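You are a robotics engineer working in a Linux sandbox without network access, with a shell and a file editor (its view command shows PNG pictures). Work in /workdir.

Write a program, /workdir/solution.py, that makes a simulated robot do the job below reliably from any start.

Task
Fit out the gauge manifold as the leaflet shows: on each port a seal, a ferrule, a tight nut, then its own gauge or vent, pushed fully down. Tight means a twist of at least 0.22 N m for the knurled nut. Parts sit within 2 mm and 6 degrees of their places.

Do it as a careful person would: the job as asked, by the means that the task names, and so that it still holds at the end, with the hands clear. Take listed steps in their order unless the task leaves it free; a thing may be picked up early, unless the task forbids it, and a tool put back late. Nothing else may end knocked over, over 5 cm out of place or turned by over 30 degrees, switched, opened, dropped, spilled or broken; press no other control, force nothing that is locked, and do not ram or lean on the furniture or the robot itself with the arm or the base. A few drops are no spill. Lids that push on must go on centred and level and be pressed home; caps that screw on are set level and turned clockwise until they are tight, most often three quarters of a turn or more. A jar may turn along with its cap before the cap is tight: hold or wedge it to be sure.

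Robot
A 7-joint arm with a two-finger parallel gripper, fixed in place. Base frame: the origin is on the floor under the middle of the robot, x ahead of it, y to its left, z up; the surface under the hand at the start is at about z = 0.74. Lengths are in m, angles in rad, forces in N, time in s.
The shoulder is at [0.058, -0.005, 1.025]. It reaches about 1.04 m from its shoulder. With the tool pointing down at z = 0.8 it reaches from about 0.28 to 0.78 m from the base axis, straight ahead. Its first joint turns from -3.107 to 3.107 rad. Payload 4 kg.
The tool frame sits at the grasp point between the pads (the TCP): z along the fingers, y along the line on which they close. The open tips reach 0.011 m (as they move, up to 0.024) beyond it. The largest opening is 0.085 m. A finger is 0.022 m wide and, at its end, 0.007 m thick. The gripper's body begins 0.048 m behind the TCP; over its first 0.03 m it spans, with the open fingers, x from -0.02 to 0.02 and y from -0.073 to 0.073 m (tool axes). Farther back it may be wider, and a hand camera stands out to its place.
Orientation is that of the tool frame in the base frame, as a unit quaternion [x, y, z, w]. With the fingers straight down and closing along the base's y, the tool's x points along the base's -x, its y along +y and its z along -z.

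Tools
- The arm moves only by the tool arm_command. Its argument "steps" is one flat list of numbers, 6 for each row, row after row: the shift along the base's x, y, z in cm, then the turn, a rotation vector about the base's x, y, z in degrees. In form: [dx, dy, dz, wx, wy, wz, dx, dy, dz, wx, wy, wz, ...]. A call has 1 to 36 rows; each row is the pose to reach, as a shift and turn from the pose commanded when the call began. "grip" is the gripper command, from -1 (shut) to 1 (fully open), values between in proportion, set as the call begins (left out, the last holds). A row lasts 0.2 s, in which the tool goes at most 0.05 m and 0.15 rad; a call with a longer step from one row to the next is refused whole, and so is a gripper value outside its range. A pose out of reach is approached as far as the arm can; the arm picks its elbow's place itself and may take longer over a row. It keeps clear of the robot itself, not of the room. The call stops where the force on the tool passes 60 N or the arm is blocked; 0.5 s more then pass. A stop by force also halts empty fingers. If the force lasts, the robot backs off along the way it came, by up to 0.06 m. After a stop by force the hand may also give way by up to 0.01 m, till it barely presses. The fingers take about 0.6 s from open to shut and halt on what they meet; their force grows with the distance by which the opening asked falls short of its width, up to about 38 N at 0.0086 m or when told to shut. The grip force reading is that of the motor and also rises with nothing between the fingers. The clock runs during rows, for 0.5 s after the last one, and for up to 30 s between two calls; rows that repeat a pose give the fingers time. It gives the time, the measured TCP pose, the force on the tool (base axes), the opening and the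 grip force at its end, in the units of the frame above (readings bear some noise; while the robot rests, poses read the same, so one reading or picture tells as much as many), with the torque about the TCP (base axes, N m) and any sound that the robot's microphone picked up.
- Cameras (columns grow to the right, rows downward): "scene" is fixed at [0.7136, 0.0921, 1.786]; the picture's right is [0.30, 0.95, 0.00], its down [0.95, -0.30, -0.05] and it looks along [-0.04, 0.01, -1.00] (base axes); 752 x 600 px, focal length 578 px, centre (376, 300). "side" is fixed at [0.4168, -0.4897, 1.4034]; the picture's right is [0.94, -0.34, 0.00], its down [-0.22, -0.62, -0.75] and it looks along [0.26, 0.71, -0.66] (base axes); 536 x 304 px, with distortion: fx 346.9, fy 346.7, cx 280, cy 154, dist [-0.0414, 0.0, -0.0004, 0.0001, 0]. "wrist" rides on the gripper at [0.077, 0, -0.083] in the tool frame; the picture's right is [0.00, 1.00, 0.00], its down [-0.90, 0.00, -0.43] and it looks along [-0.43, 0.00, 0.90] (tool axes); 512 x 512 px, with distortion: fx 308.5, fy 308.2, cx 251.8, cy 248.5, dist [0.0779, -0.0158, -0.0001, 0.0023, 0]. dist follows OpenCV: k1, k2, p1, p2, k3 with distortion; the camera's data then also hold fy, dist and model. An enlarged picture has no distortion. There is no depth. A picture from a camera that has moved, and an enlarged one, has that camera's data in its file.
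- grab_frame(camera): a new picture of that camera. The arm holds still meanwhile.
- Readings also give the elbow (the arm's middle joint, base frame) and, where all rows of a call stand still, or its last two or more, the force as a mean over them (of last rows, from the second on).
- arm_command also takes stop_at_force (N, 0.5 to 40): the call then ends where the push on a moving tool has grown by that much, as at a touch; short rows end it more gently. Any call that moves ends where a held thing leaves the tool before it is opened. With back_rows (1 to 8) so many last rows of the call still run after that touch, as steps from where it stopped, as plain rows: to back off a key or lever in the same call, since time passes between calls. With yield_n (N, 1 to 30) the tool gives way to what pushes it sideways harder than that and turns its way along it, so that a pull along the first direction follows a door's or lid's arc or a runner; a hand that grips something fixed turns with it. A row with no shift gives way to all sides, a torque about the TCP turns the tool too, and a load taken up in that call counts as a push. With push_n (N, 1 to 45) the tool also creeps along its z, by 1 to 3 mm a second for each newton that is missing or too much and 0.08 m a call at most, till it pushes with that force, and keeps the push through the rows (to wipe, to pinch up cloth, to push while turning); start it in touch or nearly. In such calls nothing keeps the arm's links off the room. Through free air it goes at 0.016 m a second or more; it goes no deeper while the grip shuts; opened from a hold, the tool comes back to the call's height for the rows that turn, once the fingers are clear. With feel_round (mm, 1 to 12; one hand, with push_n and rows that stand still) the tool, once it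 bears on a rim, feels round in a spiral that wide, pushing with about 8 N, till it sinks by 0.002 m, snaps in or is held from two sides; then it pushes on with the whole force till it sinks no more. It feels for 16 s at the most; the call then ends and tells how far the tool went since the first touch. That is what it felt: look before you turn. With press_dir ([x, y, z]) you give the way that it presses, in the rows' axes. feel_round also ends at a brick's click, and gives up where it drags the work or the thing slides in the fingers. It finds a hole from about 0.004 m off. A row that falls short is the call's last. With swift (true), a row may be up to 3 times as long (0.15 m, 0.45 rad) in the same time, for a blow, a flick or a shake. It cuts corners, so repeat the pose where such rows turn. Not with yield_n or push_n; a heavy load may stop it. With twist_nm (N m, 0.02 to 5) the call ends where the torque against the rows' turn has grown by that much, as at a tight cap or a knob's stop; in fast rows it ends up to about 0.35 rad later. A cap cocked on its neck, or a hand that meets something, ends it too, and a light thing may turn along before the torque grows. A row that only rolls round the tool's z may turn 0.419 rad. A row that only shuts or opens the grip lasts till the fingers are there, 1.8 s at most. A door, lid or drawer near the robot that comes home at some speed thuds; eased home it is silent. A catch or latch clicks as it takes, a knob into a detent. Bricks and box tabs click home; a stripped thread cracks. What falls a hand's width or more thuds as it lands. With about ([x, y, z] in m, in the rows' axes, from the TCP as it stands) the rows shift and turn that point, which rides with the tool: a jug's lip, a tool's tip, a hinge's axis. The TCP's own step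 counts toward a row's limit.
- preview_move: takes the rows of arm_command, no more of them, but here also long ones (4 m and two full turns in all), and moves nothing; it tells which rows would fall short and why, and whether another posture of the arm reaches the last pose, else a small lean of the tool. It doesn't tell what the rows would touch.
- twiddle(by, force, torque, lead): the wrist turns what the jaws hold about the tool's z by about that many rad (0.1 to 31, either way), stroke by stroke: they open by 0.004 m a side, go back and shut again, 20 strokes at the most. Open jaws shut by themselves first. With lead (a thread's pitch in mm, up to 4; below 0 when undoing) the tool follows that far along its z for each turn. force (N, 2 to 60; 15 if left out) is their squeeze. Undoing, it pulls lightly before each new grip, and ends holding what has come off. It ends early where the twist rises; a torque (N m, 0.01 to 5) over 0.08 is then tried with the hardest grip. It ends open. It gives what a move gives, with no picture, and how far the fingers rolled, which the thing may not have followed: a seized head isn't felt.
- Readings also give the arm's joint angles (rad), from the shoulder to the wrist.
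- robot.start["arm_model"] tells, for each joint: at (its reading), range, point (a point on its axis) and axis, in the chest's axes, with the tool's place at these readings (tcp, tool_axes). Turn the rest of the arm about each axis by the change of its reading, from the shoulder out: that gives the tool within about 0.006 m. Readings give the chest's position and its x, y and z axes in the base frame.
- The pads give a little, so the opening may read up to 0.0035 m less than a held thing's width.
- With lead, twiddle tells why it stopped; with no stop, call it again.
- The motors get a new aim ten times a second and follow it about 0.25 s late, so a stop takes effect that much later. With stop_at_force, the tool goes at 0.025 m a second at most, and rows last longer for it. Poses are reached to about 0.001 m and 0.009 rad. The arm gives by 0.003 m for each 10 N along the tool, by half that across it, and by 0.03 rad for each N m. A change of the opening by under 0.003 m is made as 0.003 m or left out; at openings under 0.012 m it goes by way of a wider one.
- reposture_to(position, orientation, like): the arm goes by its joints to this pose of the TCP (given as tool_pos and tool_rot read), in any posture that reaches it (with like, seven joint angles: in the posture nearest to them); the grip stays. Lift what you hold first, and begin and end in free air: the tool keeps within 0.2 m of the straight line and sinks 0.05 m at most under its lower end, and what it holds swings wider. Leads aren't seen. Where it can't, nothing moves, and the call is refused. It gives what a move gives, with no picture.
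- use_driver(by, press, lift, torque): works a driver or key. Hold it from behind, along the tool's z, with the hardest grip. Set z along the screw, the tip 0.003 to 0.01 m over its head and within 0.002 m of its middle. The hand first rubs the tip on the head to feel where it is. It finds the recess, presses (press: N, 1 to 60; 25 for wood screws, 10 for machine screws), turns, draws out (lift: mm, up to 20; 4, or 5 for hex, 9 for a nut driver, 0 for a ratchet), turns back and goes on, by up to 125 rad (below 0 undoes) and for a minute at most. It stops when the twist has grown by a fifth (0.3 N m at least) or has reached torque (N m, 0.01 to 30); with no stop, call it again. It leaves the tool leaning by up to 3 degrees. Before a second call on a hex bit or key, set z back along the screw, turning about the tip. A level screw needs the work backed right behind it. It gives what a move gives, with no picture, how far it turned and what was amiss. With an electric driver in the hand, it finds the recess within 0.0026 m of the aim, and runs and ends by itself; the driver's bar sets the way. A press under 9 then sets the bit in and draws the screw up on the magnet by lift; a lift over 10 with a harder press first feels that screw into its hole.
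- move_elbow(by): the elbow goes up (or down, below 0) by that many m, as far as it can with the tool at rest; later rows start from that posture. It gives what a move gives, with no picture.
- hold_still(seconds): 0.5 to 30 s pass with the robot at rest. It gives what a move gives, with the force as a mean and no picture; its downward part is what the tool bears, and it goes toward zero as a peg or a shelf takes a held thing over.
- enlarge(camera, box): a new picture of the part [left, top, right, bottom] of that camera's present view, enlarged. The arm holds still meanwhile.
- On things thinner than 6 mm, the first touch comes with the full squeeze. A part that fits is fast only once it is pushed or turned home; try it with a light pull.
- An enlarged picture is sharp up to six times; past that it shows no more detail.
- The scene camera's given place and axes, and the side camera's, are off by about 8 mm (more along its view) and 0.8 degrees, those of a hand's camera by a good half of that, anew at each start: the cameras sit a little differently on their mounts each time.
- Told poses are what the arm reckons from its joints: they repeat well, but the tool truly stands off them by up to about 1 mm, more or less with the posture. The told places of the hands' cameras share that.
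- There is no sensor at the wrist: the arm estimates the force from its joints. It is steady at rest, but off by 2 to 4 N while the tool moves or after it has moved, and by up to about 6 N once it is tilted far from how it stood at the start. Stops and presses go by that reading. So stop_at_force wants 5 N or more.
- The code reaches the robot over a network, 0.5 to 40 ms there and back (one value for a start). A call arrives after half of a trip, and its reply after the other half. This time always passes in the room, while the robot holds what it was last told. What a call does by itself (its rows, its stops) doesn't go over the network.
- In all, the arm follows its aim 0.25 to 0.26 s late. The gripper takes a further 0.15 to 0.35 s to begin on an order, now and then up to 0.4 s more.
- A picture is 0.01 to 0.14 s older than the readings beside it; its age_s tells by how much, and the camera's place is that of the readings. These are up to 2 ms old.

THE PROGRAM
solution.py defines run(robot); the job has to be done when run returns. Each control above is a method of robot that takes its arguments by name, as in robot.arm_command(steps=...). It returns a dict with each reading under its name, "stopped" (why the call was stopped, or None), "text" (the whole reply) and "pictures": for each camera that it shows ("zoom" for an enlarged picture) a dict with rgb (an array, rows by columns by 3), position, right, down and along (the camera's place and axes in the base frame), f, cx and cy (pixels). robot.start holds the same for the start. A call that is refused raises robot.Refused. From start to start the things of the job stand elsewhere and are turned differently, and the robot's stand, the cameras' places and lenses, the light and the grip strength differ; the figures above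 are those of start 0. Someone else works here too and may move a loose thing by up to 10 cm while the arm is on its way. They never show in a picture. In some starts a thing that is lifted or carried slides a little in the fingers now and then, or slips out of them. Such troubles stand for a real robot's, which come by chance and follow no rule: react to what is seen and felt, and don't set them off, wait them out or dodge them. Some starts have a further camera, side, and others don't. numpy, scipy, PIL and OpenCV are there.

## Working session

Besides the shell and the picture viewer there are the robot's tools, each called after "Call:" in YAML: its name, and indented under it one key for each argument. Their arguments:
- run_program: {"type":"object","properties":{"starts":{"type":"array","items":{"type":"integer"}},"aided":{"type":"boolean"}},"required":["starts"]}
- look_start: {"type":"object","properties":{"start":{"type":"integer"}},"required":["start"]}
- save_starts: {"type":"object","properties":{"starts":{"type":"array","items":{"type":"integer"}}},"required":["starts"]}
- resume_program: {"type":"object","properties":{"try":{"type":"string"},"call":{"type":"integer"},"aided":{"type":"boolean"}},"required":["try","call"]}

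Start 0 reads:
time_s: 0.0
tool_pos: [0.4336, 0.1299, 1.0785]
tool_rot: [-0.001, 1.0, 0.0, -0.001]
ft_force: [0.0, 0.0, 0.0]
moment: [0.0, 0.0, 0.0]
width: 0.0851
gripper_force: 0.1
joint angles: [-0.382, 0.347, -1.007, 1.499, 0.293, 1.457, 2.513]
elbow: [0.1849, -0.059, 1.422]
chest position: [0.0001, -0.0001, 1.0248]
chest axes: [[1.0, -0.0002, 0.0], [0.0002, 1.0, 0.0], [0.0, 0.0, 1.0]]
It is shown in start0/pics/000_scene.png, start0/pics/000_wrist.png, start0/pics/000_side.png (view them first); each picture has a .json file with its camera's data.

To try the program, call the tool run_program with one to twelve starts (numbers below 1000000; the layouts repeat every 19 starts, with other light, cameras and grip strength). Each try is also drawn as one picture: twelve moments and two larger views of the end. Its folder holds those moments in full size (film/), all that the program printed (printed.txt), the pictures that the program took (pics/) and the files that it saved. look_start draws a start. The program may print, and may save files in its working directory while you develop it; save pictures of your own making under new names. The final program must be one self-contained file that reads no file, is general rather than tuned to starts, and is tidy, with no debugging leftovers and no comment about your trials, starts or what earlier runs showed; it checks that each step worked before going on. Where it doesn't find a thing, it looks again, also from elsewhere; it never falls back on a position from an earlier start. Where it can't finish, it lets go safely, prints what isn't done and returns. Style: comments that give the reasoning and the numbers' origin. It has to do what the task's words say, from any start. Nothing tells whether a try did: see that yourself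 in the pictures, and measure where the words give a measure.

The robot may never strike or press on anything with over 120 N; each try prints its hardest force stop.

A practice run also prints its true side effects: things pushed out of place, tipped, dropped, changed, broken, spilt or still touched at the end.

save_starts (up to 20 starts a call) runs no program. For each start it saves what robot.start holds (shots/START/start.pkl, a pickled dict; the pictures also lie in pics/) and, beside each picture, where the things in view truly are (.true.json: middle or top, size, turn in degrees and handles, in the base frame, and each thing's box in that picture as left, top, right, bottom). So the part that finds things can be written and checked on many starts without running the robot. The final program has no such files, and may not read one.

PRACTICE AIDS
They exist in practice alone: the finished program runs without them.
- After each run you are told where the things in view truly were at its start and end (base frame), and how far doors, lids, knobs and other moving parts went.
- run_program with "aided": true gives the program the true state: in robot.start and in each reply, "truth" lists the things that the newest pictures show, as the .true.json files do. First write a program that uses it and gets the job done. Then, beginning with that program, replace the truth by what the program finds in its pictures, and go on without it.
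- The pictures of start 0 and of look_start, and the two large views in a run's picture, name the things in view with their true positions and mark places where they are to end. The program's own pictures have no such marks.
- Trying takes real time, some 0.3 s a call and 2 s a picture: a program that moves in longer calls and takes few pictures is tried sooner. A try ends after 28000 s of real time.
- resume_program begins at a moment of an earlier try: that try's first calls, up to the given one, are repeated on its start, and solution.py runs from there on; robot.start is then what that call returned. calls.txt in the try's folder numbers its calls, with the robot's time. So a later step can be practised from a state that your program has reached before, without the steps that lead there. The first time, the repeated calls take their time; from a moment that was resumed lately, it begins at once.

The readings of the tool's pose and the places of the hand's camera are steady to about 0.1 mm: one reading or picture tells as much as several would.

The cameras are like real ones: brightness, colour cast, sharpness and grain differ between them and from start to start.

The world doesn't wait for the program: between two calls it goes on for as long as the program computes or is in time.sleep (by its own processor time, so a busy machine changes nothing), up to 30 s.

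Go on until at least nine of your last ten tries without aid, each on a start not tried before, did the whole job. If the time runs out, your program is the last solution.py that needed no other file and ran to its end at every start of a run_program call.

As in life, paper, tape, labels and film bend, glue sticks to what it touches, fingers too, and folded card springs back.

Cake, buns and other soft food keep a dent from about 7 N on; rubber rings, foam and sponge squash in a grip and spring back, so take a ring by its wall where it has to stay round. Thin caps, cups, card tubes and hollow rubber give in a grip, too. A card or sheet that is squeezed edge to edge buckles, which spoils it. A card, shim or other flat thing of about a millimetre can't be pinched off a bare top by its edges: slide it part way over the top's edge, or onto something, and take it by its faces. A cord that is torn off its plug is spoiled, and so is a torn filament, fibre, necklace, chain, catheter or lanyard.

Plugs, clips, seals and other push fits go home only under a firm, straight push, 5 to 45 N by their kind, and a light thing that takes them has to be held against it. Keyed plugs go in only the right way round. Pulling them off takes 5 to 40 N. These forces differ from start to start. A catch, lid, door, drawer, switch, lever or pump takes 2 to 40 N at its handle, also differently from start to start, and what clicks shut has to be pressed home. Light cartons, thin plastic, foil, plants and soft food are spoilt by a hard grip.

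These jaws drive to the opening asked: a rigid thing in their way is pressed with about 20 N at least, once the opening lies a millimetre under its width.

```bash
cd /workdir; ls -laR . | head -50; cat start0/pics/*.json; nproc; free -g; python3 -c "import cv2, scipy, numpy; print(cv2.__version__, scipy.__version__, numpy.__version__)"; pip list 2>/dev/null
```

```text
.:
total 16
drwxr-xr-x  4 agent agent 4096 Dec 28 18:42 .
drwxr-xr-x 22 root  root  4096 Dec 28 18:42 ..
drwxr-xr-x  2 agent agent 4096 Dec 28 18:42 pics
drwxr-xr-x  3 agent agent 4096 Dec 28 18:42 start0

./pics:
total 8
drwxr-xr-x 2 agent agent 4096 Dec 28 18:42 .
drwxr-xr-x 4 agent agent 4096 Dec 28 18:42 ..

./start0:
total 12
drwxr-xr-x 3 agent agent 4096 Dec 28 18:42 .
drwxr-xr-x 4 agent agent 4096 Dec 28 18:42 ..
drwxr-xr-x 2 agent agent 4096 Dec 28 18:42 pics

./start0/pics:
total 1308
drwxr-xr-x 2 agent agent   4096 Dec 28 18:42 .
drwxr-xr-x 3 agent agent   4096 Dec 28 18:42 ..
-rw-r--r-- 1 agent agent    196 Jan  1  1970 000_scene.json
-rw-r--r-- 1 agent agent 687487 Jan  1  1970 000_scene.png
-rw-r--r-- 1 agent agent    275 Jan  1  1970 000_side.json
-rw-r--r-- 1 agent agent 285510 Jan  1  1970 000_side.png
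-rw-r--r-- 1 agent agent    275 Jan  1  1970 000_wrist.json
-rw-r--r-- 1 agent agent 342660 Jan  1  1970 000_wrist.png
{"position": [0.7136, 0.0921, 1.786], "right": [0.3022, 0.9532, 0.0], "down": [0.9522, -0.3019, -0.0468], "along": [-0.0447, 0.0142, -0.9989], "f": 577.8, "cx": 376.0, "cy": 300.0, "age_s": 0.064}{"position": [0.4168, -0.4897, 1.4034], "right": [0.9402, -0.3405, 0.0], "down": [-0.2246, -0.6202, -0.7516], "along": [0.2559, 0.7067, -0.6596], "f": 346.9, "cx": 280.0, "cy": 154.0, "fy": 346.7, "dist": [-0.0414, 0.0, -0.0004, 0.0001, 0], "model": "radial", "age_s": 0.069}{"position": [0.3562, 0.1296, 1.1619], "right": [-0.0016, 1.0, -0.0003], "down": [0.9036, 0.0016, 0.4284], "along": [0.4284, 0.0004, -0.9036], "f": 308.5, "cx": 251.8, "cy": 248.5, "fy": 308.2, "dist": [0.0779, -0.0158, -0.0001, 0.0023, 0], "model": "radial", "age_s": 0.029}2
               total        used        free      shared  buff/cache   available
Mem:               3           0           3           0           0           3
Swap:              0           0           0
4.12.0 1.16.1 2.3.5
```

View /workdir/start0/pics/000_scene.png

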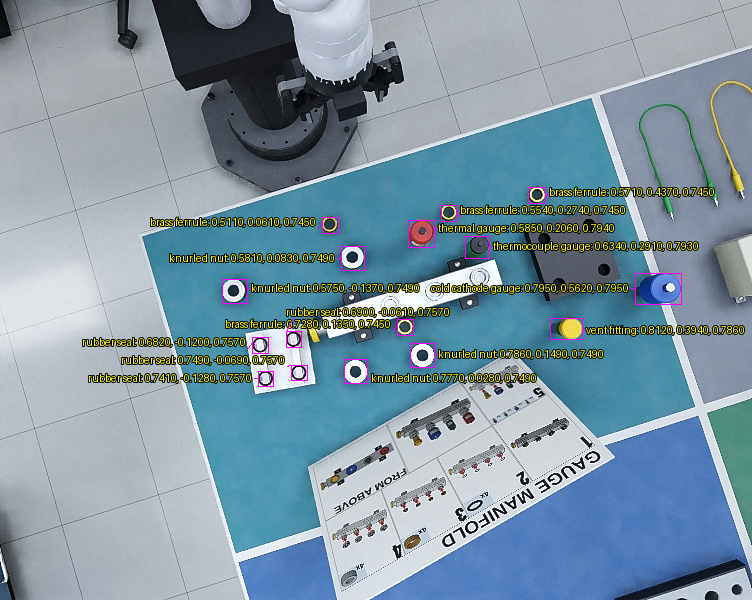

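View /workdir/start0/pics/000_wrist.png

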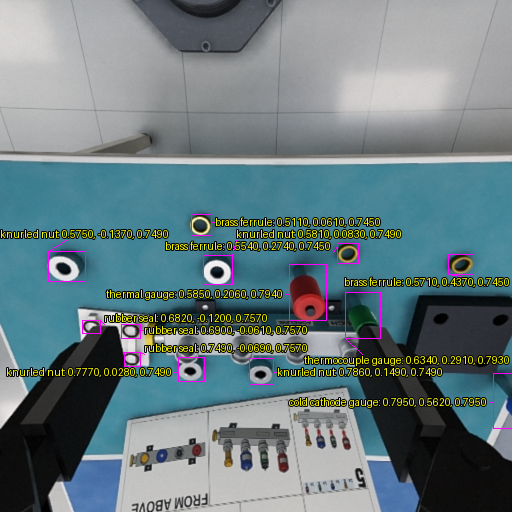

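View /workdir/start0/pics/000_side.png

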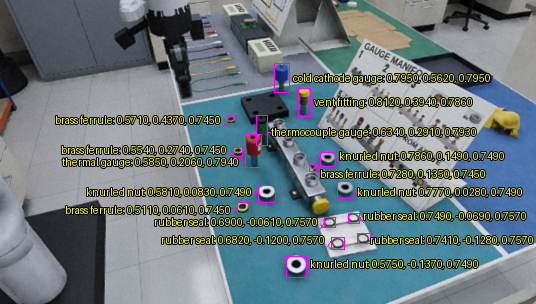

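Call:
save_starts:
  starts: [0,1,2,3,4,5,6,7,8,9,10,11,12,13,14,15,16,17,18]

```text
shots/0: start.pkl, pics/000_scene.true.json, pics/000_wrist.true.json, pics/000_side.true.json
shots/1: start.pkl, pics/000_scene.true.json, pics/000_wrist.true.json, pics/000_side.true.json
shots/2: start.pkl, pics/000_scene.true.json, pics/000_wrist.true.json, pics/000_side.true.json
shots/3: start.pkl, pics/000_scene.true.json, pics/000_wrist.true.json, pics/000_side.true.json
shots/4: start.pkl, pics/000_scene.true.json, pics/000_wrist.true.json, pics/000_side.true.json
shots/5: start.pkl, pics/000_scene.true.json, pics/000_wrist.true.json, pics/000_side.true.json
shots/6: start.pkl, pics/000_scene.true.json, pics/000_wrist.true.json, pics/000_side.true.json
shots/7: start.pkl, pics/000_scene.true.json, pics/000_wrist.true.json, pics/000_side.true.json
shots/8: start.pkl, pics/000_scene.true.json, pics/000_wrist.true.json, pics/000_side.true.json
shots/9: start.pkl, pics/000_scene.true.json, pics/000_wrist.true.json, pics/000_side.true.json
shots/10: start.pkl, pics/000_scene.true.json, pics/000_wrist.true.json, pics/000_side.true.json
shots/11: start.pkl, pics/000_scene.true.json, pics/000_wrist.true.json, pics/000_side.true.json
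shots/12: start.pkl, pics/000_scene.true.json, pics/000_wrist.true.json, pics/000_side.true.json
shots/13: start.pkl, pics/000_scene.true.json, pics/000_wrist.true.json, pics/000_side.true.json
shots/14: start.pkl, pics/000_scene.true.json, pics/000_wrist.true.json, pics/000_side.true.json
shots/15: start.pkl, pics/000_scene.true.json, pics/000_wrist.true.json, pics/000_side.true.json
shots/16: start.pkl, pics/000_scene.true.json, pics/000_wrist.true.json, pics/000_side.true.json
shots/17: start.pkl, pics/000_scene.true.json, pics/000_wrist.true.json, pics/000_side.true.json
shots/18: start.pkl, pics/000_scene.true.json, pics/000_wrist.true.json, pics/000_side.true.json
```

```bash
cd /workdir; ls shots/0/pics shots/1/pics; cat shots/0/pics/000_scene.true.json; echo; python3 -c "
import pickle
s=pickle.load(open('shots/0/start.pkl','rb'))
for k,v in s.items():
    if k=='pictures':
        for c,p in v.items(): print(c,{a:(b if a!='rgb' else b.shape) for a,b in p.items()})
    else: print(k,v)
"
```

```text
shots/0/pics:
000_scene.json
000_scene.png
000_scene.true.json
000_side.json
000_side.png
000_side.true.json
000_wrist.json
000_wrist.png
000_wrist.true.json

shots/1/pics:
000_scene.json
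000_scene.png
000_scene.true.json
000_side.json
000_side.png
000_side.true.json
000_wrist.json
000_wrist.png
000_wrist.true.json
{"time_s": 0.0, "things": [{"name": "rubber seal", "centre": [0.741, -0.128, 0.757], "size": [0.028, 0.028, 0.004], "yaw": -98.0, "tilt": 0, "foot_top_z": [0.755, 0.759], "box": [258, 371, 273, 386]}, {"name": "brass ferrule", "centre": [0.728, 0.135, 0.745], "size": [0.028, 0.028, 0.01], "yaw": 113.0, "tilt": 0, "foot_top_z": [0.74, 0.75], "box": [397, 319, 413, 335]}, {"name": "thermal gauge", "centre": [0.585, 0.206, 0.794], "size": [0.04, 0.04, 0.108], "yaw": 79.0, "tilt": 0, "foot_top_z": [0.74, 0.848], "box": [408, 220, 434, 247]}, {"name": "rubber seal", "centre": [0.749, -0.069, 0.757], "size": [0.028, 0.028, 0.004], "yaw": -98.0, "tilt": 0, "foot_top_z": [0.755, 0.759], "box": [291, 365, 307, 380]}, {"name": "brass ferrule", "centre": [0.511, 0.061, 0.745], "size": [0.028, 0.028, 0.01], "yaw": -15.0, "tilt": 0, "foot_top_z": [0.74, 0.75], "box": [322, 217, 338, 233]}, {"name": "thermocouple gauge", "centre": [0.634, 0.291, 0.793], "size": [0.032, 0.032, 0.105], "yaw": 178.0, "tilt": 0, "foot_top_z": [0.74, 0.845], "box": [465, 236, 489, 258]}, {"name": "rubber seal", "centre": [0.682, -0.12, 0.757], "size": [0.028, 0.028, 0.004], "yaw": -98.0, "tilt": 0, "foot_top_z": [0.755, 0.759], "box": [252, 337, 268, 353]}, {"name": "brass ferrule", "centre": [0.571, 0.437, 0.745], "size": [0.028, 0.028, 0.01], "yaw": 134.0, "tilt": 0, "foot_top_z": [0.74, 0.75], "box": [528, 187, 545, 203]}, {"name": "cold cathode gauge", "centre": [0.795, 0.562, 0.795], "size": [0.05, 0.05, 0.11], "yaw": -150.0, "tilt": 0, "foot_top_z": [0.74, 0.85], "box": [635, 273, 681, 304]}, {"name": "rubber seal", "centre": [0.69, -0.061, 0.757], "size": [0.028, 0.028, 0.004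], "yaw": -98.0, "tilt": 0, "foot_top_z": [0.755, 0.759], "box": [286, 331, 301, 347]}, {"name": "brass ferrule", "centre": [0.554, 0.274, 0.745], "size": [0.028, 0.028, 0.01], "yaw": 85.0, "tilt": 0, "foot_top_z": [0.74, 0.75], "box": [441, 205, 456, 221]}, {"name": "vent fitting", "centre": [0.812, 0.394, 0.786], "size": [0.034, 0.034, 0.092], "yaw": 4.0, "tilt": 0, "foot_top_z": [0.74, 0.832], "box": [550, 318, 582, 339]}, {"name": "knurled nut", "centre": [0.581, 0.083, 0.749], "size": [0.041, 0.041, 0.018], "yaw": 25.0, "tilt": 0, "foot_top_z": [0.74, 0.758], "box": [341, 246, 364, 270]}, {"name": "knurled nut", "centre": [0.777, 0.028, 0.749], "size": [0.041, 0.041, 0.018], "yaw": -146.0, "tilt": 0, "foot_top_z": [0.74, 0.758], "box": [344, 359, 367, 383]}, {"name": "knurled nut", "centre": [0.786, 0.149, 0.749], "size": [0.041, 0.041, 0.018], "yaw": -101.0, "tilt": 0, "foot_top_z": [0.74, 0.758], "box": [410, 343, 434, 367]}, {"name": "knurled nut", "centre": [0.575, -0.137, 0.749], "size": [0.041, 0.041, 0.018], "yaw": -13.0, "tilt": 0, "foot_top_z": [0.74, 0.758], "box": [222, 279, 247, 303]}]}
stopped None
text time_s: 0.0
tool_pos: [0.4336, 0.1299, 1.0785]
tool_rot: [-0.001, 1.0, 0.0, -0.001]
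ft_force: [0.0, 0.0, 0.0]
moment: [0.0, 0.0, 0.0]
width: 0.0851
gripper_force: 0.1
joint angles: [-0.382, 0.347, -1.007, 1.499, 0.293, 1.457, 2.513]
elbow: [0.1849, -0.059, 1.422]
chest position: [0.0001, -0.0001, 1.0248]
chest axes: [[1.0, -0.0002, 0.0], [0.0002, 1.0, 0.0], [0.0, 0.0, 1.0]]
time_s 0.0
tool_pos [0.4336, 0.1299, 1.0785]
tool_rot [-0.001, 1.0, 0.0, -0.001]
ft_force [0.0, 0.0, 0.0]
moment [0.0, 0.0, 0.0]
width 0.0851
gripper_force 0.1
joint angles [-0.382, 0.347, -1.007, 1.499, 0.293, 1.457, 2.513]
elbow [0.1849, -0.059, 1.422]
chest position [0.0001, -0.0001, 1.0248]
chest axes [[1.0, -0.0002, 0.0], [0.0002, 1.0, 0.0], [0.0, 0.0, 1.0]]
scene {'position': array([0.7136, 0.0921, 1.786 ]), 'right': array([0.3022, 0.9532, 0.    ]), 'down': array([ 0.9522, -0.3019, -0.0468]), 'along': array([-0.0447,  0.0142, -0.9989]), 'f': 577.8, 'cx': 376.0, 'cy': 300.0, 'age_s': 0.064, 'rgb': (600, 752, 3)}
wrist {'position': array([0.3562, 0.1296, 1.1619]), 'right': array([-1.6e-03,  1.0e+00, -3.0e-04]), 'down': array([0.9036, 0.0016, 0.4284]), 'along': array([ 4.284e-01,  4.000e-04, -9.036e-01]), 'f': 308.5, 'cx': 251.8, 'cy': 248.5, 'fy': 308.2, 'dist': array([ 0.0779, -0.0158, -0.0001,  0.0023,  0.    ]), 'model': 'radial', 'age_s': 0.029, 'rgb': (512, 512, 3)}
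side {'position': array([ 0.4168, -0.4897,  1.4034]), 'right': array([ 0.9402, -0.3405,  0.    ]), 'down': array([-0.2246, -0.6202, -0.7516]), 'along': array([ 0.2559,  0.7067, -0.6596]), 'f': 346.9, 'cx': 280.0, 'cy': 154.0, 'fy': 346.7, 'dist': array([-0.0414,  0.    , -0.0004,  0.0001,  0.    ]), 'model': 'radial', 'age_s': 0.069, 'rgb': (304, 536, 3)}
arm_model {'at': [-0.38293, 0.34802, -1.00705, 1.49941, 0.29339, 1.45665, 2.51293], 'range': [[-3.05433, 3.05433], [-2.19911, 2.19911], [-3.05433, 3.05433], [0.03491, 2.53073], [-3.05433, 3.05433], [-2.04204, 2.04204], [-3.05433, 3.05433]], 'point': [[0.06, 0.0, -0.1284], [0.058, -0.005, 0.0], [0.1221, -0.0377, 0.1978], [0.1853, -0.0595, 0.3974], [0.3491, 0.0677, 0.3753], [0.4339, 0.1299, 0.3632], [0.4336, 0.1301, 0.1957]], 'axis': [[0.0, 0.0, 1.0], [0.3737, 0.9276, 0.0], [-0.3163, 0.1274, -0.9401], [-0.5374, 0.7925, 0.2882], [-0.8023, -0.5858, 0.1147], [-0.5896, 0.8077, 0.001], [0.0012, -0.0003, 1.0]], 'slides': [False, False, False, False, False, False, False], 'tcp': [0.4335, 0.1301, 0.0537], 'tool_axes': [[-1.0, -0.0019, 0.0012], [-0.0019, 1.0, 0.0003], [-0.0012, 0.0003, -1.0]]}
```

```bash
cd /workdir; mkdir -p dev v; cat > dev/mont.py <<'E'
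import pickle, numpy as np, cv2, sys
def load(i): return pickle.load(open(f'/workdir/shots/{i}/start.pkl','rb'))
if __name__=='__main__':
    for k in range(0,19,4):
        ims=[]
        for i in range(k,k+4):
            if i>18: ims.append(np.zeros_like(ims[0])); continue
            s=load(i); im=s['pictures']['scene']['rgb'][:,:,::-1].copy()
            print(i,im.shape,list(s['pictures']),s['tool_pos'],s['tool_rot'],np.round(s['pictures']['scene']['position'],2),s['pictures']['scene']['f'],s['pictures']['wrist']['f'],s['pictures']['wrist']['rgb'].shape, s['joint angles'])
            im=cv2.resize(im,(752,600))
            cv2.putText(im,str(i),(10,30),0,1,(0,0,255),2); ims.append(im)
        cv2.imwrite(f'v/m{k}.png',np.vstack([np.hstack(ims[:2]),np.hstack(ims[2:])]))
E
python3 dev/mont.py
```

```text
0 (600, 752, 3) ['scene', 'wrist', 'side'] [0.4336, 0.1299, 1.0785] [-0.001, 1.0, 0.0, -0.001] [0.71 0.09 1.79] 577.8 308.5 (512, 512, 3) [-0.382, 0.347, -1.007, 1.499, 0.293, 1.457, 2.513]
1 (600, 752, 3) ['scene', 'wrist', 'side'] [0.4355, 0.1486, 1.0811] [0.0, 1.0, 0.0, 0.001] [0.63 0.18 1.81] 597.7 308.5 (512, 512, 3) [-0.37, 0.407, -1.112, 1.468, 0.365, 1.489, 2.405]
2 (600, 752, 3) ['scene', 'wrist', 'side'] [0.5369, -0.0838, 1.018] [-0.001, 1.0, 0.0, 0.0] [0.35 0.34 1.82] 667.7 308.5 (512, 512, 3) [0.298, 0.508, 0.78, 1.4, -0.356, 1.377, -2.655]
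3 (600, 752, 3) ['scene', 'wrist', 'side'] [-0.0249, -0.3754, 1.0636] [-0.001, 1.0, 0.0, 0.0] [ 0.28 -0.13  1.86] 619.1 308.5 (512, 512, 3) [-1.777, 0.185, 0.024, 1.595, -0.005, 1.363, -1.339]
4 (600, 752, 3) ['scene', 'wrist', 'side'] [0.4517, -0.0845, 1.0517] [0.0, 1.0, 0.0, 0.0] [0.29 0.29 1.78] 605.1 308.5 (512, 512, 3) [0.168, 0.237, 0.492, 1.592, -0.113, 1.342, -2.803]
5 (600, 752, 3) ['scene', 'wrist', 'side'] [0.44, -0.1346, 1.0827] [0.0, 1.0, 0.0, 0.001] [0.31 0.17 1.83] 785.3 308.5 (512, 512, 3) [-0.019, 0.222, 0.417, 1.501, -0.091, 1.436, -2.702]
6 (600, 752, 3) ['scene', 'wrist', 'side'] [0.4428, 0.1246, 1.064] [0.001, 1.0, 0.001, 0.0] [0.66 0.08 1.78] 639.6 308.5 (512, 512, 3) [-0.443, 0.422, -1.122, 1.517, 0.379, 1.443, 2.449]
7 (600, 752, 3) ['scene', 'wrist', 'side'] [0.4124, 0.2034, 1.1052] [0.001, 1.0, 0.0, 0.0] [0.65 0.3  2.19] 824.2 308.5 (512, 512, 3) [0.122, 0.267, -0.543, 1.398, 0.136, 1.513, 2.485]
8 (600, 752, 3) ['scene', 'wrist', 'side'] [0.2964, -0.3512, 1.0455] [-0.002, 1.0, 0.0, 0.0] [0.46 0.06 1.81] 631.6 308.5 (512, 512, 3) [-0.981, 0.284, 0.002, 1.524, 0.0, 1.335, -2.155]
9 (600, 752, 3) ['scene', 'wrist', 'side'] [0.4563, -0.0591, 1.0899] [0.0, 1.0, 0.003, 0.001] [0.35 0.27 1.77] 756.2 308.5 (512, 512, 3) [2.075, -0.738, 1.382, 1.504, 0.733, 1.744, 2.541]
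10 (600, 752, 3) ['scene', 'wrist', 'side'] [0.4839, 0.0026, 1.0348] [0.001, 1.0, 0.0, 0.0] [0.7  0.11 1.87] 568.3 308.5 (512, 512, 3) [-0.709, 0.515, -1.131, 1.524, 0.468, 1.403, 2.688]
11 (600, 752, 3) ['scene', 'wrist', 'side'] [0.2746, -0.3685, 1.0661] [0.0, 1.0, 0.001, 0.0] [ 0.22 -0.13  1.83] 795.2 308.5 (512, 512, 3) [-1.044, 0.281, 0.003, 1.459, -0.002, 1.401, -2.094]
12 (600, 752, 3) ['scene', 'wrist', 'side'] [0.4599, 0.0144, 1.0618] [0.0, 1.0, 0.0, 0.001] [0.21 0.39 1.8 ] 607.4 308.5 (512, 512, 3) [-0.813, 0.744, -1.658, 1.529, 0.745, 1.66, 2.347]
13 (600, 752, 3) ['scene', 'wrist', 'side'] [0.349, -0.2994, 1.0854] [0.0, 1.0, 0.0, 0.0] [ 0.31 -0.09  1.8 ] 824.2 308.5 (512, 512, 3) [-0.799, 0.25, 0.007, 1.442, -0.002, 1.45, -2.335]
14 (600, 752, 3) ['scene', 'wrist', 'side'] [0.4207, 0.2222, 1.0813] [0.001, 1.0, 0.001, 0.0] [ 0.38 -0.18  1.74] 552.8 308.5 (512, 512, 3) [0.175, 0.312, -0.527, 1.415, 0.155, 1.454, 2.442]
15 (600, 752, 3) ['scene', 'wrist', 'side'] [0.5072, -0.1949, 1.0492] [0.0, 1.0, 0.0, 0.0] [0.39 0.2  1.84] 739.3 308.5 (512, 512, 3) [-0.035, 0.469, 0.627, 1.306, -0.271, 1.45, -2.501]
16 (600, 752, 3) ['scene', 'wrist', 'side'] [0.4296, 0.1629, 1.0565] [0.0, 1.0, 0.0, -0.001] [0.6  0.23 1.82] 687.7 308.5 (512, 512, 3) [-0.03, 0.286, -0.59, 1.539, 0.161, 1.365, 2.567]
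17 (600, 752, 3) ['scene', 'wrist', 'side'] [0.371, -0.2713, 1.0868] [0.001, 1.0, 0.0, 0.0] [0.23 0.2  1.84] 790.4 308.5 (512, 512, 3) [-0.55, 0.239, 0.227, 1.454, -0.054, 1.454, -2.367]
18 (600, 752, 3) ['scene', 'wrist', 'side'] [0.4231, 0.18, 1.0566] [0.0, 1.0, 0.0, -0.001] [0.43 0.22 1.87] 791.9 308.5 (512, 512, 3) [0.005, 0.291, -0.606, 1.536, 0.168, 1.368, 2.517]
```

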